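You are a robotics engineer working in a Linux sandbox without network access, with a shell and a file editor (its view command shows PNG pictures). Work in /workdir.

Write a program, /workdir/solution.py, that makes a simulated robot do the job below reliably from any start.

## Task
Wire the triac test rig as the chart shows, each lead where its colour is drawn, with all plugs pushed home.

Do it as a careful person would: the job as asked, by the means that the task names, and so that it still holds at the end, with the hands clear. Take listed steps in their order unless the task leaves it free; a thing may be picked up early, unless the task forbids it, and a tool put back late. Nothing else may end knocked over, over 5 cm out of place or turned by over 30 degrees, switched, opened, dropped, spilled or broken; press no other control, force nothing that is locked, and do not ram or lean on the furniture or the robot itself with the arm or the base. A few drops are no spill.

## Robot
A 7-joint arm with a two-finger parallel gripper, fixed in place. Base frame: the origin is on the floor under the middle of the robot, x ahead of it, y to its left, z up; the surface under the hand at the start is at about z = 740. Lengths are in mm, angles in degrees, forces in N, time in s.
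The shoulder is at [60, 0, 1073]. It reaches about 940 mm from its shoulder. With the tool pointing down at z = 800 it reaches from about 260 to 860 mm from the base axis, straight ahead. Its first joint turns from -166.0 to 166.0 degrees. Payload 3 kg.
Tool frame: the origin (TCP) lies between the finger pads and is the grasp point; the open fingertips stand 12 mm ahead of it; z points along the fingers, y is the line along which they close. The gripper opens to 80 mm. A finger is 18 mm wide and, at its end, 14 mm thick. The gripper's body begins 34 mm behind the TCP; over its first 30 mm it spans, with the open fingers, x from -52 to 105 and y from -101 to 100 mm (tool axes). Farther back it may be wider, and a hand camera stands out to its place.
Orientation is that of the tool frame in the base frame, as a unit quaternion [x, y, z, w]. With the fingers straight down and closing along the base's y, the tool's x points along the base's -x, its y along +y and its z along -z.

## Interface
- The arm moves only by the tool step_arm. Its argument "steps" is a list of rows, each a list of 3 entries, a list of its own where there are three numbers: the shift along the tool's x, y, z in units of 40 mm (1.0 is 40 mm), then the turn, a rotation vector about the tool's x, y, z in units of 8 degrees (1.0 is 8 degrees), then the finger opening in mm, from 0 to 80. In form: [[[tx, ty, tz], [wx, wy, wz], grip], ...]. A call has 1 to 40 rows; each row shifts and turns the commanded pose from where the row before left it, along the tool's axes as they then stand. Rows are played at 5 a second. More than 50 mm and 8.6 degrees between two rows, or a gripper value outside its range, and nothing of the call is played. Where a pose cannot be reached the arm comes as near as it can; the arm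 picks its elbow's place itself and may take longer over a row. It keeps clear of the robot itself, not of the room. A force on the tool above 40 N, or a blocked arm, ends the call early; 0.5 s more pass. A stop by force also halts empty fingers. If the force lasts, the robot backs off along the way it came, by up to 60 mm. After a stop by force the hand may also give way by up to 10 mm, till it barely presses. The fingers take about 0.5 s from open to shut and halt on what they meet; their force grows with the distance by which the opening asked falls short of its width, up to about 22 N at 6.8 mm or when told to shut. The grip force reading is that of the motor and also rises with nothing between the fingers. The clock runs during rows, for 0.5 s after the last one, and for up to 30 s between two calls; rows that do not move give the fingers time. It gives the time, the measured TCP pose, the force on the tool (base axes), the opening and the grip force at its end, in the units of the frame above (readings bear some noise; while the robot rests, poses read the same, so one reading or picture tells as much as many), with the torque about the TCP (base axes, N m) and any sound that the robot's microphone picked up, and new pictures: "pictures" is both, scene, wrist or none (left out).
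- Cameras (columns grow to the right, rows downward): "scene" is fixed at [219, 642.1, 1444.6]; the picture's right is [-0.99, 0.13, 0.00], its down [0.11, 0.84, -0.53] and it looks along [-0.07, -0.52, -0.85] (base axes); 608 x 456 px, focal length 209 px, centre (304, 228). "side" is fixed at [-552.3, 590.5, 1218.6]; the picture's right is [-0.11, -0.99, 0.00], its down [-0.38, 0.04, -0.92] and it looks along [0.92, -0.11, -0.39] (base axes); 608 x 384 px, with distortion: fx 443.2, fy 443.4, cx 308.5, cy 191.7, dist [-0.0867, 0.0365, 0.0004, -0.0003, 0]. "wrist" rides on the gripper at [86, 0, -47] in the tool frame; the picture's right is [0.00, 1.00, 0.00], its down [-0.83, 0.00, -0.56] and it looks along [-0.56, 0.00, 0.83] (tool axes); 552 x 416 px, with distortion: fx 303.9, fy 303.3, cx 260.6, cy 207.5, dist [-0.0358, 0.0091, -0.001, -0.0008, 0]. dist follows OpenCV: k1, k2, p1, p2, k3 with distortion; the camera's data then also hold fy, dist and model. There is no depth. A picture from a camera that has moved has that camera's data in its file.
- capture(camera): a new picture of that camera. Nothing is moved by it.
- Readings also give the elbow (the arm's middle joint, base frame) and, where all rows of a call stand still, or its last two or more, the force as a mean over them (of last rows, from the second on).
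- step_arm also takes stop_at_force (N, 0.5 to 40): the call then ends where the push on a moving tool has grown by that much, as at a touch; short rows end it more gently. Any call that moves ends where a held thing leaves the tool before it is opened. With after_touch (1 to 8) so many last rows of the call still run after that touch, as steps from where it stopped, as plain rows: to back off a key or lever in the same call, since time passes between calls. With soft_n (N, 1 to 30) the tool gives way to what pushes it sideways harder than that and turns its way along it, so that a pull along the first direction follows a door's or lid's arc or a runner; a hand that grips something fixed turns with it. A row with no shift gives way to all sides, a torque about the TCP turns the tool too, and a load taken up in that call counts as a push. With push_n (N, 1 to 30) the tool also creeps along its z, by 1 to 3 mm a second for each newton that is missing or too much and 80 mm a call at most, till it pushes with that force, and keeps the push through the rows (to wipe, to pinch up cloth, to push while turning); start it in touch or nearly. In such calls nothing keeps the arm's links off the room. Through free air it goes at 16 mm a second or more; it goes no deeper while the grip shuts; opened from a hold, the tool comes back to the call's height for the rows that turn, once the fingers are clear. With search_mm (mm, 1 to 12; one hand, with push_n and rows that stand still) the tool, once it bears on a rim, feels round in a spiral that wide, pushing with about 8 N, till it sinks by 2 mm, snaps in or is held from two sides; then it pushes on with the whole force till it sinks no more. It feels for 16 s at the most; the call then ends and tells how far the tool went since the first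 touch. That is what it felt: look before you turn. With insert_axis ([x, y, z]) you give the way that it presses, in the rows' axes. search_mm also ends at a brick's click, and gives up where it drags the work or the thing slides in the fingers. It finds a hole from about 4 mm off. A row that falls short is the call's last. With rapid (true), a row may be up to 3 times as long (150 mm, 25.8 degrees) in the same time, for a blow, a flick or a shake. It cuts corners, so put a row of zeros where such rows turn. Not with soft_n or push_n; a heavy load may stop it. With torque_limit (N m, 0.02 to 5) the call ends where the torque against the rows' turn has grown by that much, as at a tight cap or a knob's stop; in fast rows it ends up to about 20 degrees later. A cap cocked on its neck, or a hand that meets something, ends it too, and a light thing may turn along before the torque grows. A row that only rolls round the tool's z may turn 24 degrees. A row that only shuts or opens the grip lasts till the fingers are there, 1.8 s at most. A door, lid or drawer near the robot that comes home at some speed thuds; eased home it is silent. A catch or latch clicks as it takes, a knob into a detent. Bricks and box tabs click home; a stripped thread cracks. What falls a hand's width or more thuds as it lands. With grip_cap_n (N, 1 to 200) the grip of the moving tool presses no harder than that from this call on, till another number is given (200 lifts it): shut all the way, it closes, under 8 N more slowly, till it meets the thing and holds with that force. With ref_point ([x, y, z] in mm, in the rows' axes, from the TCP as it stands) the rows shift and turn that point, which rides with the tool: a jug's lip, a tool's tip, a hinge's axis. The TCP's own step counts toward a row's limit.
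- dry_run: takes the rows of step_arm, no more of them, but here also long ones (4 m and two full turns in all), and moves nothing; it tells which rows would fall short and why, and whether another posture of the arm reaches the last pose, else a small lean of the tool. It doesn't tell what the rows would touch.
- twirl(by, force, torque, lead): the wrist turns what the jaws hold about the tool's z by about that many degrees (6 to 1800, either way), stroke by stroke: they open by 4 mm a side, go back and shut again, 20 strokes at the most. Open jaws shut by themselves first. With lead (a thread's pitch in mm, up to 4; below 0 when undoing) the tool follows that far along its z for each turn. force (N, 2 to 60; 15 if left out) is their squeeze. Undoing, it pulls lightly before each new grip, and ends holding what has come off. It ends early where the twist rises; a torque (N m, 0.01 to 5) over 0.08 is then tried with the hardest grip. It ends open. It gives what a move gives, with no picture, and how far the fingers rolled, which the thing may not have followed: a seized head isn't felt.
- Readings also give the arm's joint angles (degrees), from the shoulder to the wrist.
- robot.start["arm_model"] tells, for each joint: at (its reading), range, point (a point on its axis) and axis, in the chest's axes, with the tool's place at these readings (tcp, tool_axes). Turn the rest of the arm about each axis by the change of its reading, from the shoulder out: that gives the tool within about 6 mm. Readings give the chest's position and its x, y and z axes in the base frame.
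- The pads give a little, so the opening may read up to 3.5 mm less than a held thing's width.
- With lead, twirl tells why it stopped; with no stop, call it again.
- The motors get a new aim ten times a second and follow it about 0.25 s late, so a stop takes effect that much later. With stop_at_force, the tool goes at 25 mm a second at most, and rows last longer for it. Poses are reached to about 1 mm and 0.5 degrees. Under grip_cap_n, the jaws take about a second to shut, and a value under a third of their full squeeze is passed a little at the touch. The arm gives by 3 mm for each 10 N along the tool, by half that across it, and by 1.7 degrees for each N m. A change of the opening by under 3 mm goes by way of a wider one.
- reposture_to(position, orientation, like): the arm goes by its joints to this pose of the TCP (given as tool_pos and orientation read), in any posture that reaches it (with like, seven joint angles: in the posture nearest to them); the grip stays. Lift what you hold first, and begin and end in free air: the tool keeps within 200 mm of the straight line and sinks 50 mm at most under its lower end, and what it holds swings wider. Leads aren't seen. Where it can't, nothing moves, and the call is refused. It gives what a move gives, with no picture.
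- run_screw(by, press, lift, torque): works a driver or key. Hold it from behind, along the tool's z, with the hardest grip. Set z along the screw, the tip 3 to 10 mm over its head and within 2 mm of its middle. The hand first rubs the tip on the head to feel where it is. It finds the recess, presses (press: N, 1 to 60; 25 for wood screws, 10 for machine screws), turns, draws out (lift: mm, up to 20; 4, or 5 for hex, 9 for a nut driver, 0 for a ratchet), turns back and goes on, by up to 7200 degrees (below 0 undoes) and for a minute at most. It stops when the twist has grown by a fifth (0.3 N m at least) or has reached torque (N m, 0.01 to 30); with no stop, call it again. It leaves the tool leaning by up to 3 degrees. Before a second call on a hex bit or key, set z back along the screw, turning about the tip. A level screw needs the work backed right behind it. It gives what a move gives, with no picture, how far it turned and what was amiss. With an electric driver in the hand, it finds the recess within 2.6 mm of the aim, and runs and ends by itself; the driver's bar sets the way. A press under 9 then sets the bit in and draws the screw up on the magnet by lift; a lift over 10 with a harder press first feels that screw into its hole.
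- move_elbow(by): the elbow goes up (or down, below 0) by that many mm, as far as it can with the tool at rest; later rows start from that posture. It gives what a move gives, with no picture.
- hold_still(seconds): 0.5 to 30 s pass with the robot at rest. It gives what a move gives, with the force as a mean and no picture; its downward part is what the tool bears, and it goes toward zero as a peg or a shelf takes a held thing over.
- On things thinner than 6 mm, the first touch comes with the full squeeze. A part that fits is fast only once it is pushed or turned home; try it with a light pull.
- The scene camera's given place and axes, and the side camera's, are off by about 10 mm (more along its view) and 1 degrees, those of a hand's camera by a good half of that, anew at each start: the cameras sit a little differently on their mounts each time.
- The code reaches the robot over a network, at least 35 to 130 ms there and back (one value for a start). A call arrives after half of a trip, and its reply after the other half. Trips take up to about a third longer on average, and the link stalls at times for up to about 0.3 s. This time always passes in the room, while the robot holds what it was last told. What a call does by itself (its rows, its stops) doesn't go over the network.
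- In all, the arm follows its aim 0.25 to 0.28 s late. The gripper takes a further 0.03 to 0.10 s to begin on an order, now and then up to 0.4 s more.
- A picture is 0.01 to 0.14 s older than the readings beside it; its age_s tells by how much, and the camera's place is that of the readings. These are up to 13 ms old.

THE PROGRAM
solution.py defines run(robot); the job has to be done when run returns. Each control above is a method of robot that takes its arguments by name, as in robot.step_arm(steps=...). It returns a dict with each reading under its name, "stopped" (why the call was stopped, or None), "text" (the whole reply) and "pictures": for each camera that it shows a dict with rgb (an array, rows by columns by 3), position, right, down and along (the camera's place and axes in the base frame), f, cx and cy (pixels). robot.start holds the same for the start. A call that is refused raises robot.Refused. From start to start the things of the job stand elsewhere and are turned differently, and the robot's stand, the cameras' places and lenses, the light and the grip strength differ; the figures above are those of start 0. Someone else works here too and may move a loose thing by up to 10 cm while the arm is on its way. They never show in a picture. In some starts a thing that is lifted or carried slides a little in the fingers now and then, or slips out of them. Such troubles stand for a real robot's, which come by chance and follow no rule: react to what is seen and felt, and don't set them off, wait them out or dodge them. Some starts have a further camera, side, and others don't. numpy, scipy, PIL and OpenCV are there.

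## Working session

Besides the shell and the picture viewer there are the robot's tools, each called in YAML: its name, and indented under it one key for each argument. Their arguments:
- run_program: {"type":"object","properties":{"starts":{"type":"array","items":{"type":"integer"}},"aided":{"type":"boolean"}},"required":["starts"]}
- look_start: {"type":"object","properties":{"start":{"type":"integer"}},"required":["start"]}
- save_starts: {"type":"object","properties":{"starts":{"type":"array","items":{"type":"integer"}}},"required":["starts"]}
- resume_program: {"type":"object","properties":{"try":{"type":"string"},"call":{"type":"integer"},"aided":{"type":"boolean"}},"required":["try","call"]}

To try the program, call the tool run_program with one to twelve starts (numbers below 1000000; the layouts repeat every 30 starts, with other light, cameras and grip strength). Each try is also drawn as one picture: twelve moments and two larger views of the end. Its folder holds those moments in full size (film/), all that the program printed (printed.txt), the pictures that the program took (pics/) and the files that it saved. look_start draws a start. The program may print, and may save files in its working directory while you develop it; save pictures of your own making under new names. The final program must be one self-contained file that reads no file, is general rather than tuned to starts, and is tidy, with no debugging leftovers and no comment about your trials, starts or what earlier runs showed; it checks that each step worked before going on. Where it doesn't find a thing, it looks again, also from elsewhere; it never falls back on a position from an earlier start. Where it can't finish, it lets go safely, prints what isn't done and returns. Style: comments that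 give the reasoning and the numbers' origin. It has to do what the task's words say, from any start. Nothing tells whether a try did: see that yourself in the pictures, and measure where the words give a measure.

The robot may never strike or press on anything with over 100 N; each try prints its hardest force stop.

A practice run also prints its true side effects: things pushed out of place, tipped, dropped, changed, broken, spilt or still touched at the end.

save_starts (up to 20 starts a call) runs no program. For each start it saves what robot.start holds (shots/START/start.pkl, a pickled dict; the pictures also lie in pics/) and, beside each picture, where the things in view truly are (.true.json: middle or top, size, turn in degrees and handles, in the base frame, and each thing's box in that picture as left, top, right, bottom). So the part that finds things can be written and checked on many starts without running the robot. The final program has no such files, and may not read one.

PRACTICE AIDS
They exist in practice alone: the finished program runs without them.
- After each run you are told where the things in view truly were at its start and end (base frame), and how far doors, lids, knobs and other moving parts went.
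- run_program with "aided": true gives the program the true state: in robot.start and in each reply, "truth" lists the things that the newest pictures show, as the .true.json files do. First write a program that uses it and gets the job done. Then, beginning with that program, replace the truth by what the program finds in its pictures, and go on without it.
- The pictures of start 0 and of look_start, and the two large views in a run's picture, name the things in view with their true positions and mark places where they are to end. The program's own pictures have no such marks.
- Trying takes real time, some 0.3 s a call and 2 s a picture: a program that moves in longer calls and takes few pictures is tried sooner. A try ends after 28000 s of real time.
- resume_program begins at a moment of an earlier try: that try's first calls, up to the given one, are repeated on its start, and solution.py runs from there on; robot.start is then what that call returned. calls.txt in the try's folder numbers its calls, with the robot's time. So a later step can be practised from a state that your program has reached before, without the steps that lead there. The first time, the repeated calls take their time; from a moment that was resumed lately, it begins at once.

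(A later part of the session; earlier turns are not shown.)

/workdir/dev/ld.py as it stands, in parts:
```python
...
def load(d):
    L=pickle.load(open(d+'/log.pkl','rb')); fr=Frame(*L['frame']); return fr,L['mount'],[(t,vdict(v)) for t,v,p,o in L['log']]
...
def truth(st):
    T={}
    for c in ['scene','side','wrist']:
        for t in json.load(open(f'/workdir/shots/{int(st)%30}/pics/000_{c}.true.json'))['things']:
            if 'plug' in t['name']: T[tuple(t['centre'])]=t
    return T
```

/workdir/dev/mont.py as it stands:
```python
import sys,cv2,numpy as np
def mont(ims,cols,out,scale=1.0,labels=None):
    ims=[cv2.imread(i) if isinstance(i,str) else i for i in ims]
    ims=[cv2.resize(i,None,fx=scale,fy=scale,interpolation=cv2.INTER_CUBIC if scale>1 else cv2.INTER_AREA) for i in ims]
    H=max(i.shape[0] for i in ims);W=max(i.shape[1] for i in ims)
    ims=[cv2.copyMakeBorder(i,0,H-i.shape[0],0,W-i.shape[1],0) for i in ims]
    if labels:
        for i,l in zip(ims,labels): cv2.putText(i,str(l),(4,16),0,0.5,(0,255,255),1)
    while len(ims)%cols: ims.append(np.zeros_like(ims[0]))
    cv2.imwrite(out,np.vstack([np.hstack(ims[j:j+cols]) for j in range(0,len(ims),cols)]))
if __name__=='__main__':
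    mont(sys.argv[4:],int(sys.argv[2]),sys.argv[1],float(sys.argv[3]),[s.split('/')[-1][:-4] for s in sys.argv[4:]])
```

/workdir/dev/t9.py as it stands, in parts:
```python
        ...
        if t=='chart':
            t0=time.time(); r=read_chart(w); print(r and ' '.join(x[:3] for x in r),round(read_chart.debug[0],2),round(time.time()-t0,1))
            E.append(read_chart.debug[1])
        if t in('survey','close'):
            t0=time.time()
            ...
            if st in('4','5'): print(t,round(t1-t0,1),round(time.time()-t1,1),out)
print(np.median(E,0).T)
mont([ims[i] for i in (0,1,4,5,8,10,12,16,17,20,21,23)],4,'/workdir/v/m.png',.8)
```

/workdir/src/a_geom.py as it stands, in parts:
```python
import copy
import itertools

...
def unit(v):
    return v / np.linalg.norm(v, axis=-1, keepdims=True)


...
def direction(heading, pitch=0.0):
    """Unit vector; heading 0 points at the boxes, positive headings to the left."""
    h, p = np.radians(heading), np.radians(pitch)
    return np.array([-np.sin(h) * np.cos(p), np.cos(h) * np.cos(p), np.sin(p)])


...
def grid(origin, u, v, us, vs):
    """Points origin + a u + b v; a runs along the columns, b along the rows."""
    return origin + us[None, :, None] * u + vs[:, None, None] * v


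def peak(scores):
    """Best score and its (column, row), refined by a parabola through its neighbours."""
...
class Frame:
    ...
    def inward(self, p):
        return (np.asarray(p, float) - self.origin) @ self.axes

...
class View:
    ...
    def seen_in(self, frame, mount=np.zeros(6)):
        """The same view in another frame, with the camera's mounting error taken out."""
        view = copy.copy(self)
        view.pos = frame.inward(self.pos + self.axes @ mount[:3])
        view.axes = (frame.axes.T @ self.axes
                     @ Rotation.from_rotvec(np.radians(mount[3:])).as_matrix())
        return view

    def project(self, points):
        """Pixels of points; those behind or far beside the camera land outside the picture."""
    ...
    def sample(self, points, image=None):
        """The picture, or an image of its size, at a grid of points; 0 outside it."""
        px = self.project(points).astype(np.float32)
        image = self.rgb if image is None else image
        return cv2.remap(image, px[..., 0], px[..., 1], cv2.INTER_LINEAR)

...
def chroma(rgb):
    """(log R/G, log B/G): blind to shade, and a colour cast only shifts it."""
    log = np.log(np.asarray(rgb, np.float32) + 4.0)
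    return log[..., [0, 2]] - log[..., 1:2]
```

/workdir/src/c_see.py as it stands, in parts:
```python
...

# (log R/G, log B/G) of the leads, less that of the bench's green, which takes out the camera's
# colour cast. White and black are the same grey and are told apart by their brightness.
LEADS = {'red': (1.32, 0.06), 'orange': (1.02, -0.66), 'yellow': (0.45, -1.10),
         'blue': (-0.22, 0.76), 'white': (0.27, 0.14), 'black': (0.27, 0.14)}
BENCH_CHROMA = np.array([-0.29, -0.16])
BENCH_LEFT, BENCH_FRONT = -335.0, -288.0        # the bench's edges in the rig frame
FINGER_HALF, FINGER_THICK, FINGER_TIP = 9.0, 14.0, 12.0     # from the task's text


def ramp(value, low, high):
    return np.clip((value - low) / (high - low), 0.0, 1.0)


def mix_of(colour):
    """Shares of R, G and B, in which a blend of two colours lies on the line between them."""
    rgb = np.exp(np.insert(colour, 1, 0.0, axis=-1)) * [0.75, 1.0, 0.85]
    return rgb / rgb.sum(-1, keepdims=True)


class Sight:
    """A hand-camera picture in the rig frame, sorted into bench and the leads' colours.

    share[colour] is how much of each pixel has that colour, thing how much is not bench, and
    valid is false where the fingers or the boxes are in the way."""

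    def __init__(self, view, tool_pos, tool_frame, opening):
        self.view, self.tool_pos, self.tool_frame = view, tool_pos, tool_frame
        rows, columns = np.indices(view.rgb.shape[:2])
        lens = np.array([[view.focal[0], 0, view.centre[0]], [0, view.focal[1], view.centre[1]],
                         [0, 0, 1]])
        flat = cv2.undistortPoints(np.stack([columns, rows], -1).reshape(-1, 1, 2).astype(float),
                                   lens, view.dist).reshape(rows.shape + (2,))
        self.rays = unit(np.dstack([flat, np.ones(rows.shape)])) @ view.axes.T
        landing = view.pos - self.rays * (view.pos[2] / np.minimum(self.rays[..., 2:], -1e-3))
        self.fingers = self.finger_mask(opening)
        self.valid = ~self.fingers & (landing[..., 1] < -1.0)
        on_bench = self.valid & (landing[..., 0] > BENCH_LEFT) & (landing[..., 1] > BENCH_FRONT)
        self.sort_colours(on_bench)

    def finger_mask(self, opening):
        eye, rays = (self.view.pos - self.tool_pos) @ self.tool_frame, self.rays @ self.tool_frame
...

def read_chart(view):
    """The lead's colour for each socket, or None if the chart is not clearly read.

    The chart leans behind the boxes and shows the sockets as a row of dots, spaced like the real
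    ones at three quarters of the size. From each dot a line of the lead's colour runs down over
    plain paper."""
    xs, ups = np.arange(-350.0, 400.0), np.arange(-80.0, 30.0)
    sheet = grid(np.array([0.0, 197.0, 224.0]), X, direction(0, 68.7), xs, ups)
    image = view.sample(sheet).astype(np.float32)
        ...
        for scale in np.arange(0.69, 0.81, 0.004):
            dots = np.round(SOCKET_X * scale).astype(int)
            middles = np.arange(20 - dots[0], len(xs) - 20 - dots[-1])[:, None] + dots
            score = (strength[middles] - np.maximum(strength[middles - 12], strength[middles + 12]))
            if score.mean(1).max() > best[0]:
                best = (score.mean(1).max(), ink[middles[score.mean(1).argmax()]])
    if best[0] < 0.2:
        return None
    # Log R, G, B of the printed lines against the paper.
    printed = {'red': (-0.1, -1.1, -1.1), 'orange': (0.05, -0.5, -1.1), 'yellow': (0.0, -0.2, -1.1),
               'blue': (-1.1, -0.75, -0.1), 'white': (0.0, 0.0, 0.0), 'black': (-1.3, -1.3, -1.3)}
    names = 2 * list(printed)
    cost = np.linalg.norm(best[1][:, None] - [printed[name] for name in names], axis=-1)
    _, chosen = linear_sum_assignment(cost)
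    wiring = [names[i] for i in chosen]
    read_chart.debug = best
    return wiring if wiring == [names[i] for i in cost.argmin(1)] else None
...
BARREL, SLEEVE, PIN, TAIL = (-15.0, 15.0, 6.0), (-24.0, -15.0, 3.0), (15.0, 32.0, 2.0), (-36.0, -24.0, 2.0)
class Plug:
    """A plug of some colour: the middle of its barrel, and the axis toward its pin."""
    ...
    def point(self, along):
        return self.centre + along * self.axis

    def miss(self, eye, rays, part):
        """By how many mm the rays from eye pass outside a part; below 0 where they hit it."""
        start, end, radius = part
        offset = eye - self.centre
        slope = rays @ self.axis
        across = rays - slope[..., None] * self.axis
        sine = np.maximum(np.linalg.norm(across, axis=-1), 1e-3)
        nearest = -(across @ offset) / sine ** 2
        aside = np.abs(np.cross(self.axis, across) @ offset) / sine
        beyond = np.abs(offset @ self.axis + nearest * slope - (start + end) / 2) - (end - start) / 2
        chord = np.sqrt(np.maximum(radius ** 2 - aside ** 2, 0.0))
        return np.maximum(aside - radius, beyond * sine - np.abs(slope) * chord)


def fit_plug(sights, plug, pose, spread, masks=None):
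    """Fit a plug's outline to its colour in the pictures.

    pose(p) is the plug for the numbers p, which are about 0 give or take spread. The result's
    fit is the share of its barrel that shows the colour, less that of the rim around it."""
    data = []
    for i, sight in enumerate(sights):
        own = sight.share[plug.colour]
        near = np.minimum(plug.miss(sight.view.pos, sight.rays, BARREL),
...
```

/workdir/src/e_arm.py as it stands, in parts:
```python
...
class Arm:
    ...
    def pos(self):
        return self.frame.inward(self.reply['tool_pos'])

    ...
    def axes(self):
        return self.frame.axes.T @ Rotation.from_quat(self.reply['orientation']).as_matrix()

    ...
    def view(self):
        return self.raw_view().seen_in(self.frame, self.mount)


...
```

View /workdir/v/m.png

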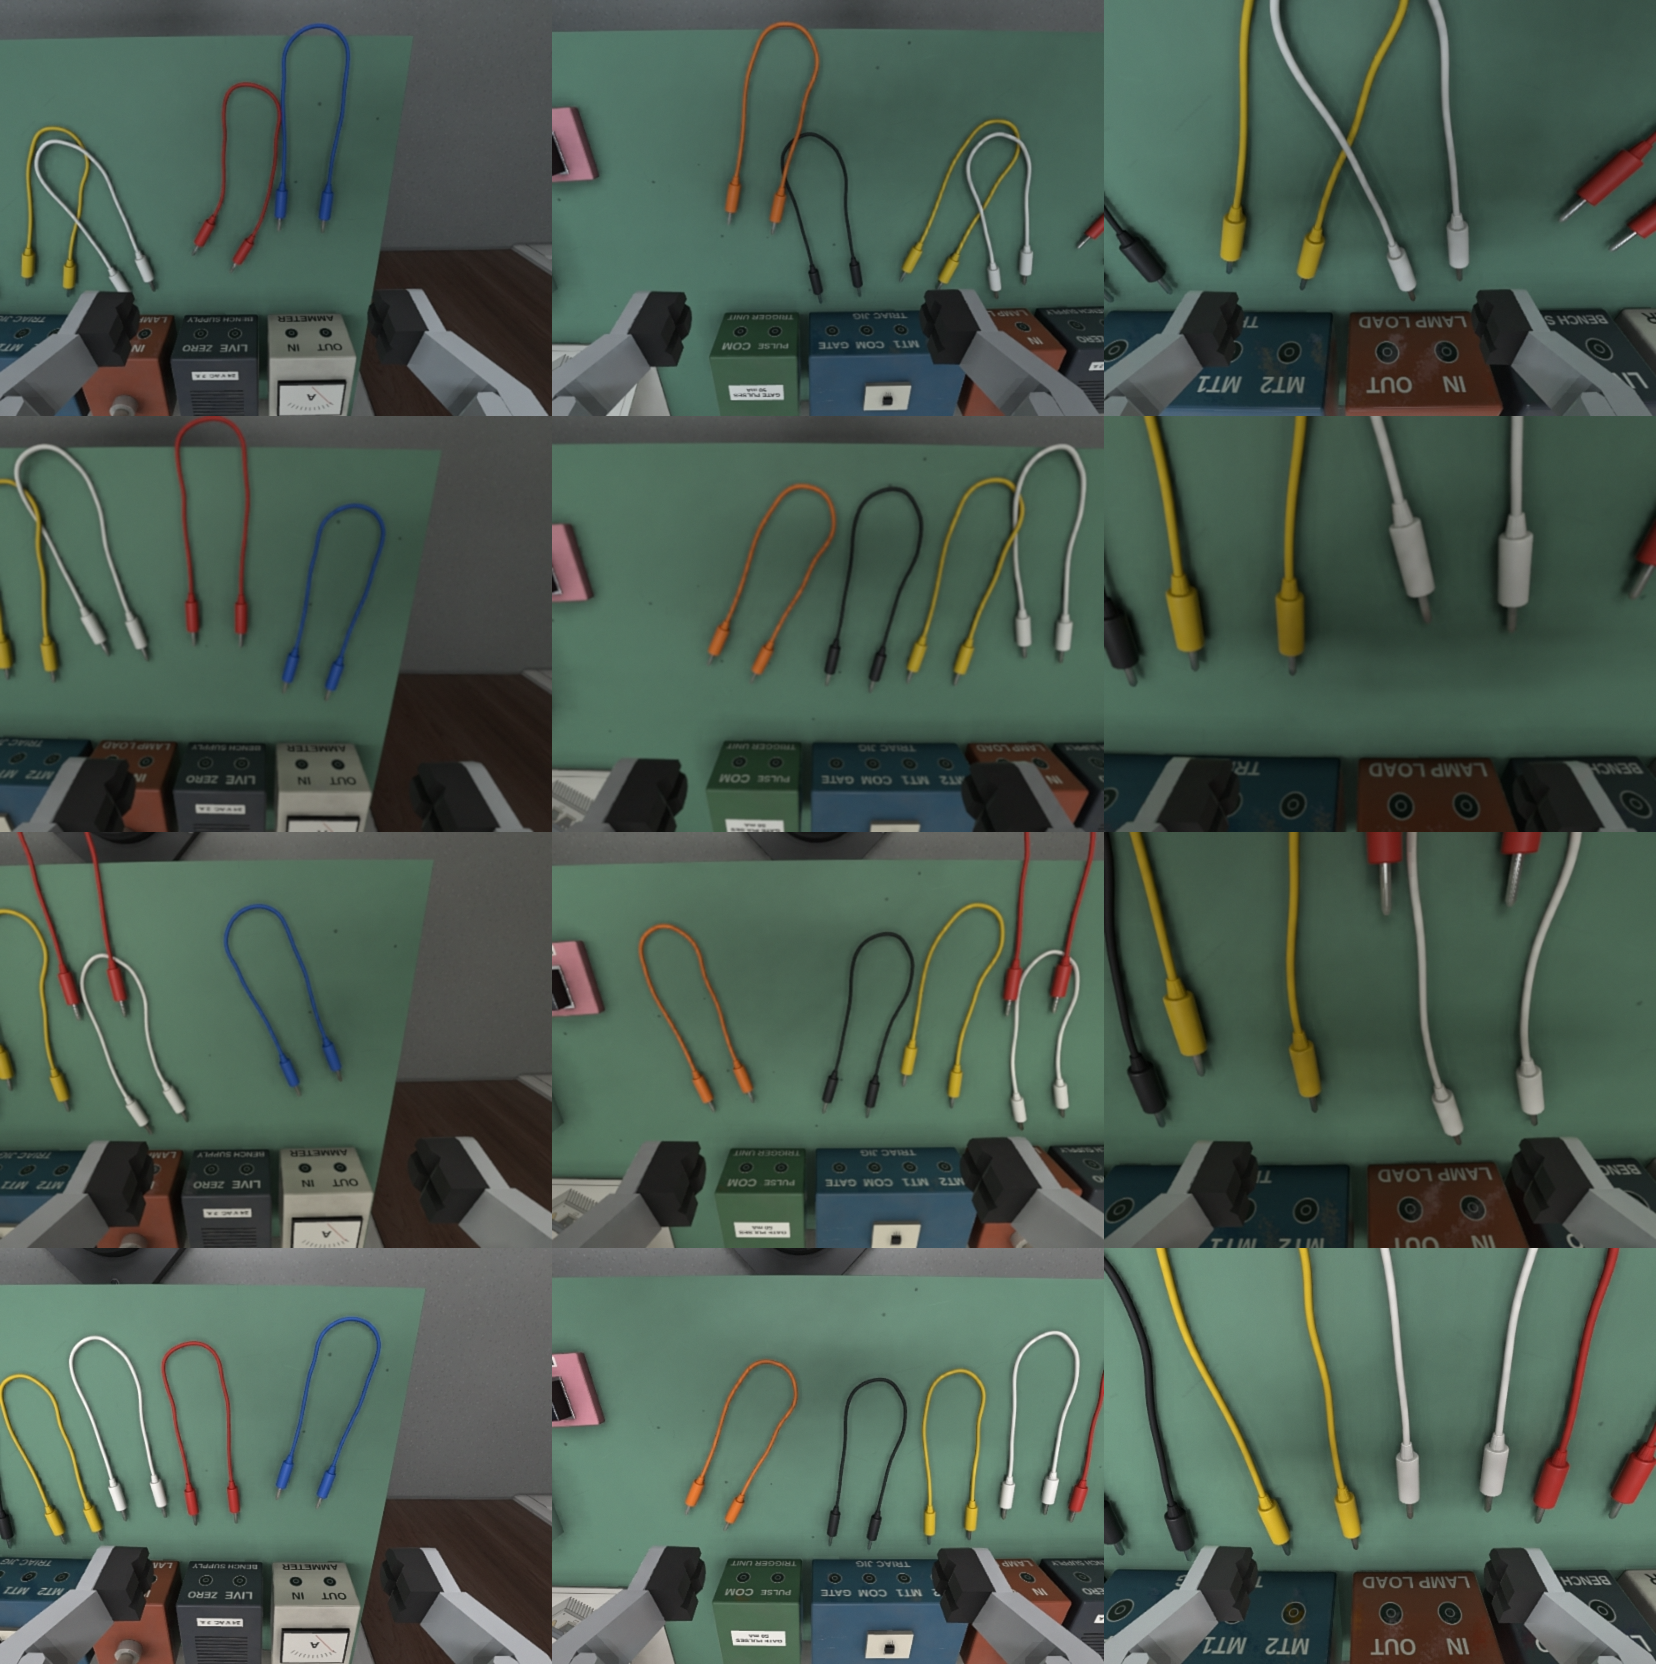

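```bash
cd /workdir && ls runs/006_start0/pics/*.png runs/005_start0/pics/*.png | xargs -n1 basename | tr '\n' ' '; cat dev/exp.py; python dev/mont.py v/m.png 3 0.9 $(ls runs/006_start0/pics/*wrist.png | tail -6); python - <<'E'
import pickle
s=pickle.load(open('/workdir/shots/0/start.pkl','rb'))
for j in s['arm_model']['joints'] if 'joints' in s['arm_model'] else [s['arm_model']]: print(j)
E
```

```text
000_scene.png 000_side.png 000_wrist.png 001_wrist.png 002_wrist.png 003_wrist.png 005_wrist.png 006_wrist.png 008_wrist.png 043_wrist.png 044_wrist.png 045_wrist.png 000_scene.png 000_side.png 000_wrist.png 001_wrist.png 002_wrist.png 006_wrist.png 007_scene.png 007_wrist.png 008_scene.png 008_wrist.png 009_wrist.png 010_wrist.png 012_wrist.png 017_wrist.png 022_wrist.png 027_wrist.png 028_scene.png 028_wrist.png 029_wrist.png 
UP=np.array([0,0,1.])
def hd(y): return np.array([np.cos(np.radians(y)),np.sin(np.radians(y)),0])
class A2(Arm):
    def __init__(s,robot):
        super().__init__(robot); s.cp=s.p; s.cR=s.R; s.log=[]; s.grip=robot.start['opening'] if robot.start['grip_force']<3 else 0
    def to(s,p,R=None,grip=None,mm=40,deg=8,still=1,pic=None,tag='',**kw):
        if grip is not None: s.grip=grip
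        R=s.cR if R is None else R; p=np.array(p,float)
        rows=s.rows(s.cp,s.cR,p,R,s.grip,mm,deg)+[[[0,0,0],[0,0,0],s.grip]]*still
        if pic: kw['pictures']=pic
        r=s.last=s.r.step_arm(steps=rows,**kw)
        print(tag,'err',(s.p-p).round(1),r['stopped'],r['time'],'F',r.get('mean force',r['ft_force']),'op',r['opening'],r['grip_force'],[l for l in r['text'].split('\n') if l.split(':')[0] not in ('time','tool_pos','orientation','ft_force','mean force','ft_torque','opening','grip_force','joint angles','elbow','chest position','chest axes') and not l.startswith('joints allow')])
        s.cp,s.cR=(s.p,R) if r['stopped'] else (p,R)
        if pic: s.log.append(r)
        return r
S=np.cumsum([0,40,66,40,66,40,66,40,40,40,66,40.]); S=S[7]-S
F=hd(45.05);L=hd(135.05)
SOCK=np.array([396.7,535.8,774.6])+S[:,None]*L
{'at': [34.88, -19.22, 0.99, 137.39, 0.37, 61.83, 35.64], 'range': [[-164.0, 164.0], [-99.0, 99.0], [-164.0, 164.0], [6.0, 174.0], [-164.0, 164.0], [-33.0, 179.0], [-209.0, 119.0]], 'point': [[60.0, 0.0, 0.0], [60.0, 0.0, 0.0], [-25.3, -59.5, 298.4], [37.7, -13.8, 325.5], [344.2, 206.6, 217.0], [344.2, 206.6, 217.0], [415.7, 257.9, 110.0]], 'axis': [[0.0, 0.0, 1.0], [-0.5719, 0.8203, 0.0], [-0.2701, -0.1883, 0.9442], [-0.5852, 0.8108, -0.0057], [0.7164, 0.5138, -0.472], [-0.5828, 0.8126, 0.0], [0.0, 0.0, -1.0]], 'slides': [False, False, False, False, False, False, False], 'tcp': [415.7, 257.9, 10.0], 'tool_axes': [[-1.0, -0.0001, 0.0], [-0.0001, 1.0, 0.0], [0.0, 0.0, -1.0]]}
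```

View /workdir/v/m.png

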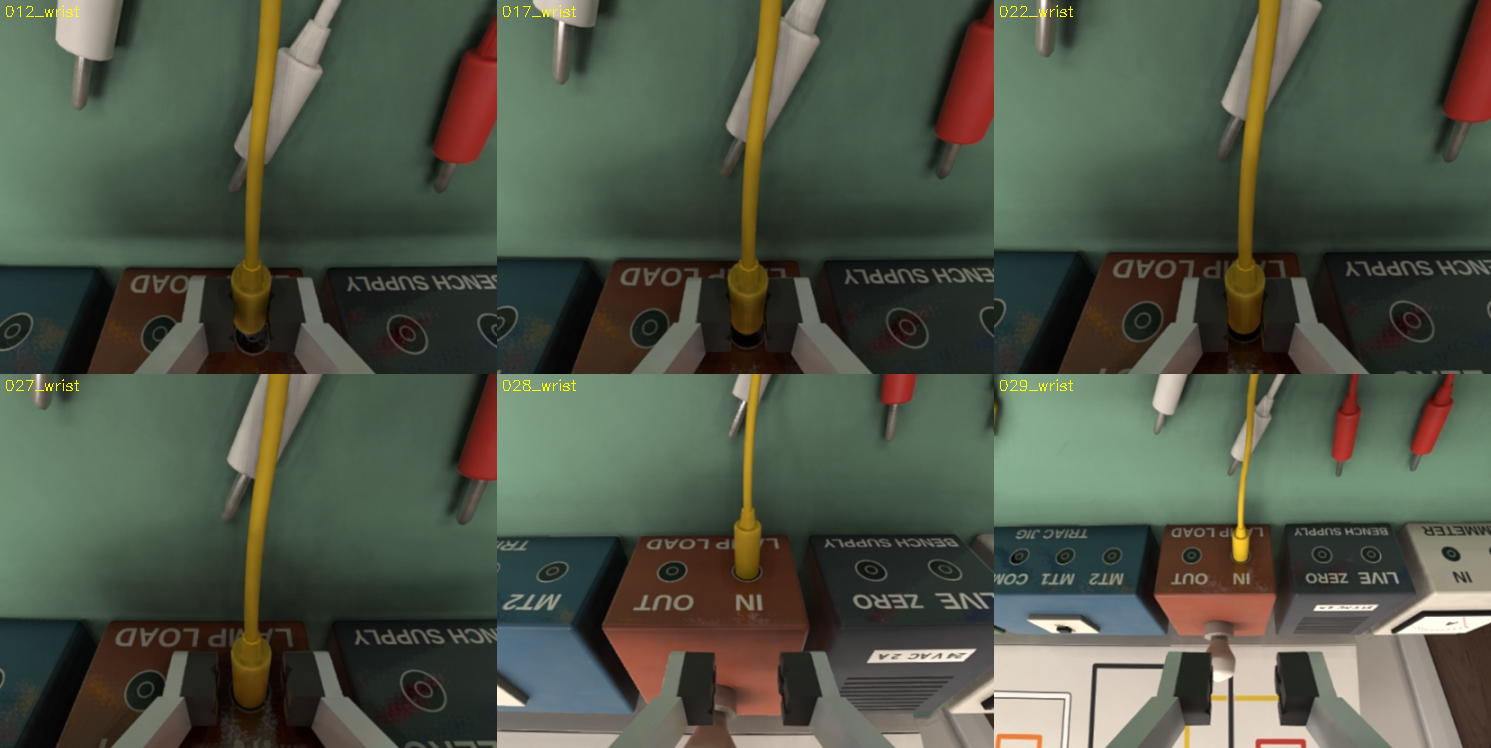

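```bash
cd /workdir/dev && python - <<'E'
from ld import *
ims=[]
for d in sorted(glob.glob('/workdir/runs/008*'))[:3]:
    fr,mount,log=load(d); st=d.split('start')[1]; T=truth(st)
    k=[k for k in T if 'black' in T[k]['name']][0]; p=fr.inward(k); ax=direction(T[k]['yaw']-fr.turn); side=np.cross(Z,ax)
    for t,v in [log[-4],log[-3]]:
        w=v.seen_in(fr,mount)
        for s in (-4,-50):
            g=grid(p+s*ax,side,ax,np.arange(-14,15,2.),np.array([0.]))
            im=w.sample(g)[0]; print(st,t,s,' '.join('%d,%d,%d'%tuple(c) for c in im))
E
```

```text
4 survey -4 67,97,87 66,94,84 61,88,79 60,83,75 31,43,41 24,29,30 35,38,41 38,41,44 29,32,34 22,29,28 51,68,63 63,88,80 64,92,82 67,95,85 69,99,88
4 survey -50 73,104,92 74,103,91 73,102,90 68,97,86 66,93,82 64,86,78 32,44,42 29,38,37 61,82,76 67,94,84 69,98,87 73,104,92 74,105,93 74,105,92 74,106,94
4 close -4 71,102,90 68,97,87 63,90,80 52,74,67 40,54,49 22,28,28 28,32,33 34,37,40 36,38,41 31,34,36 29,38,37 69,97,86 69,99,88 71,103,90 73,105,93
4 close -50 64,91,79 62,89,77 59,86,75 58,83,72 56,80,71 43,63,55 29,41,36 23,25,27 49,67,60 52,77,66 56,80,70 57,83,72 58,84,74 60,87,75 61,87,76
5 survey -4 66,90,77 64,88,75 61,83,70 54,73,63 48,64,55 26,35,31 22,25,25 36,39,39 48,51,52 40,41,42 29,33,30 49,63,55 66,89,76 66,91,76 68,94,79
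5 survey -50 71,98,81 71,97,81 69,95,80 68,92,78 65,88,74 60,82,68 56,74,63 30,39,35 40,52,45 65,87,74 68,93,78 69,95,79 71,97,82 73,99,83 74,101,83
5 close -4 36,51,43 34,48,40 30,43,35 19,29,23 10,16,13 6,9,7 12,13,13 17,19,18 21,22,22 22,22,23 23,22,23 20,20,21 33,41,36 55,76,64 56,77,65
5 close -50 58,80,66 57,79,65 54,74,62 52,71,60 49,67,56 30,44,36 18,26,20 18,19,20 25,28,28 55,76,64 58,81,67 59,83,68 60,84,69 61,85,70 62,85,70
6 survey -4 78,104,87 76,101,85 69,92,77 64,83,71 40,49,43 26,28,27 38,38,38 50,51,51 45,45,46 32,36,34 53,68,58 78,102,85 78,105,87 81,110,91 83,114,93
6 survey -50 83,112,93 83,111,92 80,107,89 78,103,86 73,96,80 66,86,73 50,64,56 34,41,36 59,74,65 75,98,83 77,104,85 81,108,89 80,107,88 80,108,89 80,107,88
6 close -4 64,88,72 60,83,69 45,62,51 25,36,29 14,19,15 22,25,22 29,31,30 37,38,37 44,45,44 42,43,42 32,34,33 47,60,51 77,104,86 80,109,90 84,114,94
6 close -50 68,92,76 65,87,72 61,84,68 62,85,69 53,73,60 28,41,33 16,20,17 34,35,35 44,55,46 65,89,72 69,93,77 71,95,77 70,96,77 70,95,77 68,93,75
```

```bash
cd /workdir && cut -c1-170 runs/006_start0/printed.txt | tail -32; cd dev; python - <<'E'
from ld import *
# reach per layout
for st in range(30):
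    T=json.load(open(f'/workdir/shots/{st}/pics/000_scene.true.json'))['things']
    if st==0: print([t['name'] for t in T])
E
```

```text
 err [-2.5  1.1 -1. ] None 10.9 F [-0.6, -0.9, -0.7] op 11.6 22.3 []
 err [-2.2  0.5 -0.2] None 12.1 F [0.21, -0.15, -0.51] op 11.6 22.3 []
 err [-2.2  0.4 -0.1] None 13.3 F [-0.07, -0.3, -0.01] op 11.6 21.8 []
x=2 err [-1.3 -0.2  0.2] None 14.5 F [0.01, -0.36, 0.07] op 11.6 22.3 []
   pos -1.9 F [-0.2 -0.3  0.1]
x=0 err [-1.4 -0.2 -0.9] None 15.7 F [-0.19, -0.04, -0.17] op 11.6 21.9 []
   pos 0.1 F [-0.2  0.1 -0.2]
x=-2 err [-1.6 -0.2 -1. ] None 16.9 F [-1.45, -0.14, -0.47] op 11.6 21.8 []
   pos 2.0 F [-1.1  0.9 -0.5]
x=-4 err [-2.2  0.6 -0.6] None 18.1 F [-3.52, 0.78, -1.83] op 11.2 21.8 []
   pos 4.1 F [-1.9  3.  -1.8]
x=-6 err [-2.4  0.6 -0.9] None 19.3 F [-4.37, 0.77, -1.88] op 11.2 22.0 []
   pos 6.0 F [-2.5  3.6 -1.9]
x=-8 err [-3.1 -0.1 -0.8] None 20.5 F [-4.74, 0.5, -2.13] op 11.0 22.1 []
   pos 7.0 F [-3.   3.7 -2.1]
x=-10 err [-2.8  0.1 -0.8] None 21.7 F [-3.77, 0.67, -2.12] op 11.0 22.0 []
   pos 9.3 F [-2.2  3.1 -2.1]
x=-12 err [-2.3  0.6 -0.7] None 22.9 F [-4.79, 1.35, -2.54] op 11.0 22.7 []
   pos 12.0 F [-2.4  4.3 -2.5]
x=-14 err [-2.9 -0.  -0.6] None 24.1 F [-5.42, -1.27, -2.0] op 11.0 21.8 []
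   pos 13.1 F [-4.7  2.9 -2. ]
x=-16 err [-3.6 -0.6 -0.7] None 25.3 F [-6.74, -4.43, -1.04] op 11.0 22.1 []
   pos 14.3 F [-7.9  1.6 -1. ]
x=-18 err [-4.  -0.9 -0.7] None 26.5 F [-7.5, -4.17, -0.9] op 11.0 21.7 []
   pos 15.8 F [-8.2  2.4 -0.9]
x=-20 err [-3.8 -0.9 -0.6] None 27.7 F [-7.67, -3.09, -0.52] op 11.0 22.3 ['heard: snap']
   pos 17.9 F [-7.6  3.2 -0.5]
x=-22 err [-4.6 -1.6 -0.9] None 28.9 F [-10.56, -7.0, 0.63] op 11.0 22.2 []
   pos 18.9 F [-12.4   2.5   0.6]
 err [-4.6 -1.6 -1. ] None 30.7 F [-0.17, -0.03, -0.25] op 22.5 0.3 []
 err [-0.5  0.4  0.3] None 31.9 F [0.4, -0.4, 0.3] op 22.5 0.0 []
 err [-0.8  0.   1.4] None 33.3 F [0.3, 0.3, 0.2] op 22.5 0.1 []
['red lead', 'red plug', 'red plug', 'yellow lead', 'yellow plug', 'yellow plug', 'blue lead', 'blue plug', 'blue plug', 'black lead', 'black plug', 'black plug', 'white lead', 'white plug', 'white plug', 'orange lead']
```

```bash
cd /workdir && python - <<'E'
s=open('src/c_see.py').read()
a=s.index('# (log R/G, log B/G) of the leads'); b=s.index('def read_chart')
s=s[:a]+'''# (log R/G, log B/G) of the leads, less that of the bench's green, which takes out the camera's
# colour cast. White and black are the same grey and are told apart by their brightness.
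LEADS = {'red': (1.32, 0.06), 'orange': (1.02, -0.66), 'yellow': (0.45, -1.10),
         'blue': (-0.22, 0.76), 'white': (0.27, 0.14), 'black': (0.27, 0.14)}
BENCH_CHROMA = np.array([-0.29, -0.16])
FINGER_HALF, FINGER_THICK, FINGER_TIP = 9.0, 14.0, 12.0     # from the task's text


def ramp(value, low, high):
    return np.clip((value - low) / (high - low), 0.0, 1.0)


def mix_of(colour):
    """Shares of R, G and B, in which a blend of two colours lies on the line between them."""
    rgb = np.exp(np.insert(colour, 1, 0.0, axis=-1)) * np.float32([0.75, 1.0, 0.85])
    return rgb / rgb.sum(-1, keepdims=True)


@functools.lru_cache(maxsize=None)
def lens_rays(shape, focal, centre, dist):
    """The ray of each pixel, in the camera's axes."""
    pixels = np.stack(np.indices(shape)[::-1], -1).reshape(-1, 1, 2).astype(float)
    lens = np.array([[focal[0], 0, centre[0]], [0, focal[1], centre[1]], [0, 0, 1]])
    flat = cv2.undistortPoints(pixels, lens, np.array(dist)).reshape(shape + (2,))
    return unit(np.dstack([flat, np.ones(shape)]))


class Sight:
    """A hand-camera picture in the rig frame, sorted into bench and the leads' colours.

    share[colour] is how much of each pixel has that colour, and thing how much is not bench.
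    Both count only where valid: against the bench, and not behind the fingers."""

    def __init__(self, view, tool_pos, tool_frame, opening):
        self.view = view
        self.rays = lens_rays(view.rgb.shape[:2], tuple(view.focal), tuple(view.centre),
                              tuple(view.dist)) @ view.axes.T
        landing = view.pos - self.rays * (view.pos[2] / np.minimum(self.rays[..., 2:], -1e-3))
        self.valid = (landing[..., 1] < -1.0) & ~self.fingers(tool_pos, tool_frame, opening)
        self.sort_colours()

    def fingers(self, tool_pos, tool_frame, opening):
        """The pixels that the fingers may hide."""
        eye, rays = (self.view.pos - tool_pos) @ tool_frame, self.rays @ tool_frame
        hidden = np.zeros(rays.shape[:2], bool)
        for x in (-FINGER_HALF - 1, FINGER_HALF + 1):
            at = eye + rays * ((x - eye[0]) / np.minimum(rays[..., :1], -1e-3))
            aside, back = np.abs(at[..., 1]) - opening / 2, FINGER_TIP + 1.5 - at[..., 2]
            hidden |= (back > 0) & (aside > -2) & (aside < FINGER_THICK + 5 + 2 * back)
        return hidden

    def sort_colours(self):
        rgb = cv2.GaussianBlur(self.view.rgb.astype(np.float32), (0, 0), 0.6)
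        colour, light = chroma(rgb), np.log(rgb[..., 1] + 4.0)
        green = self.valid & (np.abs(colour - BENCH_CHROMA).max(-1) < 0.16)
        bench = np.median(colour[green], 0) if green.sum() > 2000 else BENCH_CHROMA
        green = (self.valid & (np.abs(colour - bench).max(-1) < 0.09)).astype(np.uint8)
        # The floor beyond the bench is grey as well. The bench is the hull of all that is green.
        solid = cv2.findNonZero(cv2.morphologyEx(green, cv2.MORPH_OPEN, np.ones((7, 7))))
        top = np.zeros_like(green)
        if solid is not None:
            cv2.fillConvexPoly(top, cv2.convexHull(solid), 1)
        self.valid &= cv2.erode(top, np.ones((3, 3))) > 0
        # The hand shades the bench, so brightness is measured against the bench nearby.
        weight = green.astype(np.float32) + 1e-4
        light = light - cv2.blur(light * weight, (91, 91)) / cv2.blur(weight, (91, 91))
        offset = mix_of(colour - bench.astype(np.float32)) - mix_of(np.zeros(2, np.float32))
        blend, miss = {}, {}
        for name, lead in LEADS.items():
            line = mix_of(np.float32(lead)) - mix_of(np.zeros(2, np.float32))
            blend[name] = offset @ line / (line @ line)
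            miss[name] = np.linalg.norm(offset - np.clip(blend[name], 0, 1.5)[..., None] * line,
                                        axis=-1)
        hues = [name for name in LEADS if name not in ('white', 'black')]
        nearest = np.min([miss[name] for name in hues], 0)
        share = {name: ramp(blend[name], 0.3, 0.75) * (miss[name] <= nearest) for name in hues}
        tinted = np.max(list(share.values()), 0)
        # A blurred edge of red or orange on green looks grey too. Half a pixel of white
        # outshines the other half of green; half a pixel of black hardly changes its hue.
        grey = (1 - ramp(miss['white'], 0.04, 0.07)) * (1 - cv2.dilate(tinted, np.ones((3, 3))))
        share['white'] = grey * ramp(blend['white'], 0.4, 0.8) * ramp(light, -0.4, -0.1)
        share['black'] = grey * ramp(blend['black'], 0.2, 0.55) * ramp(-light, 0.3, 0.55)
        thing = np.max([tinted, share['black'], grey * ramp(blend['white'], 0.4, 0.8)], 0)
        self.share = {name: (s * self.valid).astype(np.float32) for name, s in share.items()}
        self.thing = (thing * self.valid).astype(np.float32)

    def others(self, colour):
        return np.max([s for name, s in self.share.items() if name != colour], 0)

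    def covers(self, points):
        """Which points of a grid are seen against the bench."""
        return self.view.sample(points, self.valid.astype(np.float32)) > 0.99

    def around(self, plug, margin):
        """The window of the picture that holds a plug and margin mm around it."""
        ends = np.array([plug.point(TAIL[0]), plug.point(PIN[1])])
        px = self.view.project((ends[:, None] + (6 + margin) * np.r_[np.eye(3), -np.eye(3)]))
        (left, top), (right, bottom) = px.min((0, 1)).clip(0), px.max((0, 1)).clip(0) + 1
        return slice(int(top), int(bottom)), slice(int(left), int(right))


'''+s[b:]
a=s.index('    # Log R, G, B of the printed lines'); b=s.index('# ----',a)
s=s[:a]+'''    # Log R, G, B of the printed lines against the paper, scaled to their strongest part.
    printed = {'red': (-0.2, -0.95, -1), 'orange': (0, -0.52, -1), 'yellow': (0, -0.17, -1),
               'blue': (-1, -0.66, -0.17), 'white': (0.2, 0.2, 0.2), 'black': (-1, -1, -1)}
    names = 2 * list(printed)
    inks = best[1] / np.maximum(np.abs(best[1]).max(-1, keepdims=True), 0.6)
    cost = np.linalg.norm(inks[:, None] - [printed[name] for name in names], axis=-1)
    dots, chosen = linear_sum_assignment(cost)
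    return [names[i] for i in chosen] if cost[dots, chosen].max() < 0.6 else None


'''+s[b:]
a=s.index('def fit_plug'); 
s=s[:a]+'''def fit_plug(sights, plug, pose, spread):
    """Fit a plug's outline to its colour in the pictures.

    pose(p) is the plug for the numbers p, which are about 0 give or take spread. The result's
    fit is the share of its barrel that shows the colour, less that of the rim around it."""
    data = []
    for sight in sights:
        window = sight.around(plug, 8.0)
        rays, own = sight.rays[window], sight.share[plug.colour][window]
        # Another lead may lie over the plug, so its pixels tell nothing.
        use = ((plug.miss(sight.view.pos, rays, BARREL, SLEEVE) < 7.0) & sight.valid[window]
               & (sight.others(plug.colour)[window] < 0.4))
        stride = 1 + use.sum() // 1500
        pixel = np.linalg.norm(plug.centre - sight.view.pos) / sight.view.focal[0]
        data.append((sight.view.pos, rays[use][::stride], own[use][::stride], pixel))

    def misfit(p, blur):
        model, errors = pose(p), []
        for eye, rays, own, pixel in data:
            # Barrel and sleeve must show the colour; pin and cable may.
            must, may = (ramp(-model.miss(eye, rays, *parts), -blur * pixel, blur * pixel)
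                         for parts in ((BARREL, SLEEVE), (PIN, TAIL)))
            errors.append(own - np.clip(own, must, np.maximum(must, may)))
        return np.concatenate(errors + [p / spread])

    p = np.zeros(len(spread))
    for blur in (4.0, 1.3):
        p = least_squares(misfit, p, args=(blur,), x_scale=spread, max_nfev=10, ftol=1e-3).x
    model = pose(p)
    inner, rim = [np.zeros(1)], [np.zeros(1)]
    for eye, rays, own, _ in data:
        miss = model.miss(eye, rays, BARREL)
        inner.append(own[miss < -0.5])
        rim.append(own[(miss > 1.5) & (miss < 4.0)])
    model.fit = np.concatenate(inner).mean() - np.concatenate(rim).mean()
    return model


def fit_lying(sights, plug):
    """Refine a plug on the bench. Its height and pitch are free where two pictures tell them."""
    def pose(p):
        lift, pitch = p[3:] if len(p) > 3 else (0.0, 0.0)
        return Plug(plug.colour, plug.centre + [p[0], p[1], lift],
                    direction(plug.heading + p[2], plug.pitch + pitch))
    return fit_plug(sights, plug, pose, np.array([5.0, 5.0, 10.0, 2.0, 4.0][:5 if len(sights) > 1 else 3]))


def plug_pattern(heading):
    """Weights, at 1 mm a cell, that respond to a barrel with its sleeve and cable behind it."""
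    x, y = np.meshgrid(np.arange(-42, 43), np.arange(-42, 43))
    ahead = direction(heading)
    along, aside = x * ahead[0] + y * ahead[1], np.abs(x * ahead[1] - y * ahead[0])
    zones = [(1.0, (np.abs(along) < 14) & (aside < 5)),
             (-0.7, (np.abs(along) < 14) & (aside > 9.5) & (aside < 13)),
             (-0.3, (np.abs(along) > 20) & (np.abs(along) < 26) & (aside > 4) & (aside < 7)),
             (0.2, (along < -18) & (along > -25) & (aside < 3)),
             (-0.2, (along > 18) & (along < 25) & (aside < 3)),
             (0.3, (along < -32) & (along > -41) & (aside < 6)),
             (-0.15, (along > 33) & (along < 41) & (aside < 6))]
    return sum(weight * zone / zone.sum() for weight, zone in zones).astype(np.float32)


PLUG_PATTERNS = {heading: plug_pattern(heading) for heading in range(-180, 180, 8)}
PLAN_X, PLAN_Y = np.arange(-400.0, 400.0), np.arange(-340.0, 40.0)     # where leads may lie


def plan_of(sight, colour, height):
    """A colour seen from above at 1 mm a cell, carried on under cables that cross it."""
    points = grid(Z * height, X, Y, PLAN_X, PLAN_Y)
    own, others = (sight.view.sample(points, s) for s in (sight.share[colour], sight.others(colour)))
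    bridged = cv2.morphologyEx(own, cv2.MORPH_CLOSE, np.ones((9, 9)))
    return np.maximum(own, np.minimum(bridged, cv2.dilate(others, np.ones((3, 3)))))


def cell_of(point):
    return int(round(point[0] - PLAN_X[0])), int(round(point[1] - PLAN_Y[0]))


def find_plugs(sight, colour):
    """The plugs of a colour that lie on the bench in a picture."""
    plan, plugs = plan_of(sight, colour, BARREL[2]), []
    for _ in range(6):
        # Only barrels are thick: a cable fills less than half of a 9 mm square.
        _, thick, _, spot = cv2.minMaxLoc(cv2.blur(plan, (9, 9)))
        if thick < 0.7:
            break
        patch = cv2.getRectSubPix(plan, (117, 117), spot)
        score, place, heading = max(
            (peak(cv2.matchTemplate(patch, pattern, cv2.TM_CCORR)) + (heading,)
             for heading, pattern in PLUG_PATTERNS.items()), key=lambda found: found[0])
        x, y = place - 16 + [PLAN_X[spot[0]], PLAN_Y[spot[1]]]
        cv2.circle(plan, spot, 6, 0, -1)
        if score > 0.7:
            plug = fit_lying([sight], Plug(colour, np.array([x, y, BARREL[2]]), direction(heading)))
            cv2.line(plan, cell_of(plug.point(-14)), cell_of(plug.point(14)), 0, 16)
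            whole = sight.covers(np.array([[plug.point(-28), plug.point(17)]])).all()
            plug.score = score  # DEV
            if plug.fit > 0.6 and whole:
                plugs.append(plug)
    return plugs
'''
a=s.index('    def miss(self'); b=s.index('def fit_plug')
s=s[:a]+'''    def miss(self, eye, rays, *parts):
        """By how many mm the rays from eye pass outside the parts; below 0 where they hit."""
        offset = eye - self.centre
        slope, ahead = rays @ self.axis, offset @ self.axis
        sine = np.sqrt(np.maximum(1 - slope ** 2, 1e-6))
        aside = np.abs(rays @ np.cross(offset, self.axis)) / sine
        along = ahead - (rays @ offset - slope * ahead) / sine ** 2 * slope
        misses = []
        for start, end, radius in parts:
            beyond = np.abs(along - (start + end) / 2) - (end - start) / 2
            chord = np.sqrt(np.maximum(radius ** 2 - aside ** 2, 0.0))
            misses.append(np.maximum(aside - radius, beyond * sine - np.abs(slope) * chord))
        return np.min(misses, 0)


'''+s[b:]
open('src/c_see.py','w').write(s)
s=open('src/a_geom.py').read().replace('import itertools','import functools\nimport itertools'); open('src/a_geom.py','w').write(s)
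s=open('dev/t9.py').read().replace(",round(read_chart.debug[0],2)","").replace("            E.append(read_chart.debug[1])\n","").replace("print(np.median(E,0).T)\n",""); open('dev/t9.py','w').write(s)
E
cd dev && python t9.py
```

```text
4 [811.05  84.65 739.9 ] 0.11904924713346077
yel red red bla yel blu blu bla whi ora ora whi 0.4
yel red red bla yel blu blu bla whi ora ora whi 0.4
survey 0.4 1.9  red 1.26 0.92 (1.2,0.5,-0) red 1.27 0.91 (1.0,0.2,0) yel 1.25 0.91 (1.0,-0.9,-1) blu 1.28 0.91 (0.2,0.0,-0) blu 1.28 0.91 (1.1,0.1,-0) whi 1.29 0.91 (1.6,-2.0,-1)
survey 0.3 1.8  ora 1.29 0.90 ora 1.27 0.91 yel 1.30 0.92 (0.5,0.7,-0) whi 1.27 0.91 (2.5,0.6,1) bla 0.99 0.71 (2.7,-0.2,1) bla 1.03 0.73 (1.6,-0.5,-0)
close 0.2 1.9  ora 1.30 0.91 ora 1.30 0.91 yel 1.24 0.91 (0.5,1.6,0) bla 1.21 0.85 (2.4,0.5,1) bla 1.20 0.83 (3.5,-0.3,-0)
close 0.3 1.8  yel 1.26 0.92 (0.7,-0.3,-1) yel 1.25 0.92 (1.1,0.4,-1) whi 1.24 0.90 (1.5,-0.3,0) whi 1.24 0.92 (1.9,-1.3,-0) bla 1.18 0.70 (3.6,-2.8,-2)
close 0.3 1.8  red 1.28 0.91 (1.6,0.2,-0) red 1.28 0.92 (1.3,0.1,0) blu 1.30 0.92 (0.4,-0.0,-0) blu 1.30 0.92 (0.9,0.2,0) whi 1.18 0.88 (2.2,-3.8,-2)
5 [442.4  634.19 740.23] 0.0722813313279147
None 0.4
None 0.4
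survey 0.3 1.9  red 1.27 0.89 (1.1,1.2,-0) red 1.27 0.90 (0.6,0.5,-1) yel 1.28 0.91 (1.1,-0.4,-1) yel 1.26 0.90 (1.9,-0.0,-1) blu 1.28 0.92 (1.3,0.9,-1) blu 1.29 0.92 (0.9,1.2,-0) whi 1.24 0.88 (1.2,-2.0,-1) whi 1.22 0.89 (2.0,-1.5,-1)
survey 0.3 1.9  ora 1.27 0.91 ora 1.26 0.90 yel 1.30 0.91 (1.2,1.5,0) yel 1.32 0.91 (0.9,1.3,1) whi 1.21 0.89 (1.8,0.9,0) whi 1.25 0.89 (2.7,1.3,1) bla 1.09 0.79 (3.3,1.0,1) bla 1.09 0.77 (1.8,2.1,1)
close 0.3 1.3  ora 1.28 0.91 ora 1.29 0.92 bla 1.26 0.90 (2.1,1.4,0) bla 1.27 0.87 (1.7,3.2,2)
close 0.2 1.3  yel 1.28 0.91 (1.7,0.5,-0) yel 1.29 0.91 (1.2,0.6,-0) whi 1.19 0.87 (1.4,0.1,-0) whi 1.19 0.88 (2.1,0.7,0)
close 0.2 1.3  red 1.26 0.91 (0.4,0.1,-0) red 1.29 0.91 (0.9,0.9,-1) blu 1.29 0.92 (1.3,1.0,-1) blu 1.31 0.92 (0.9,1.5,-0)
6 [608.74 184.37 739.88] 0.10769372757004447
None 0.4
None 0.5
8 [265.41 598.23 740.01] 0.10970888794795997
None 0.5
None 0.4
23 [371.1  631.66 739.43] 0.08848244225458757
None 0.5
yel red red bla yel blu blu bla whi ora ora whi 0.5
```

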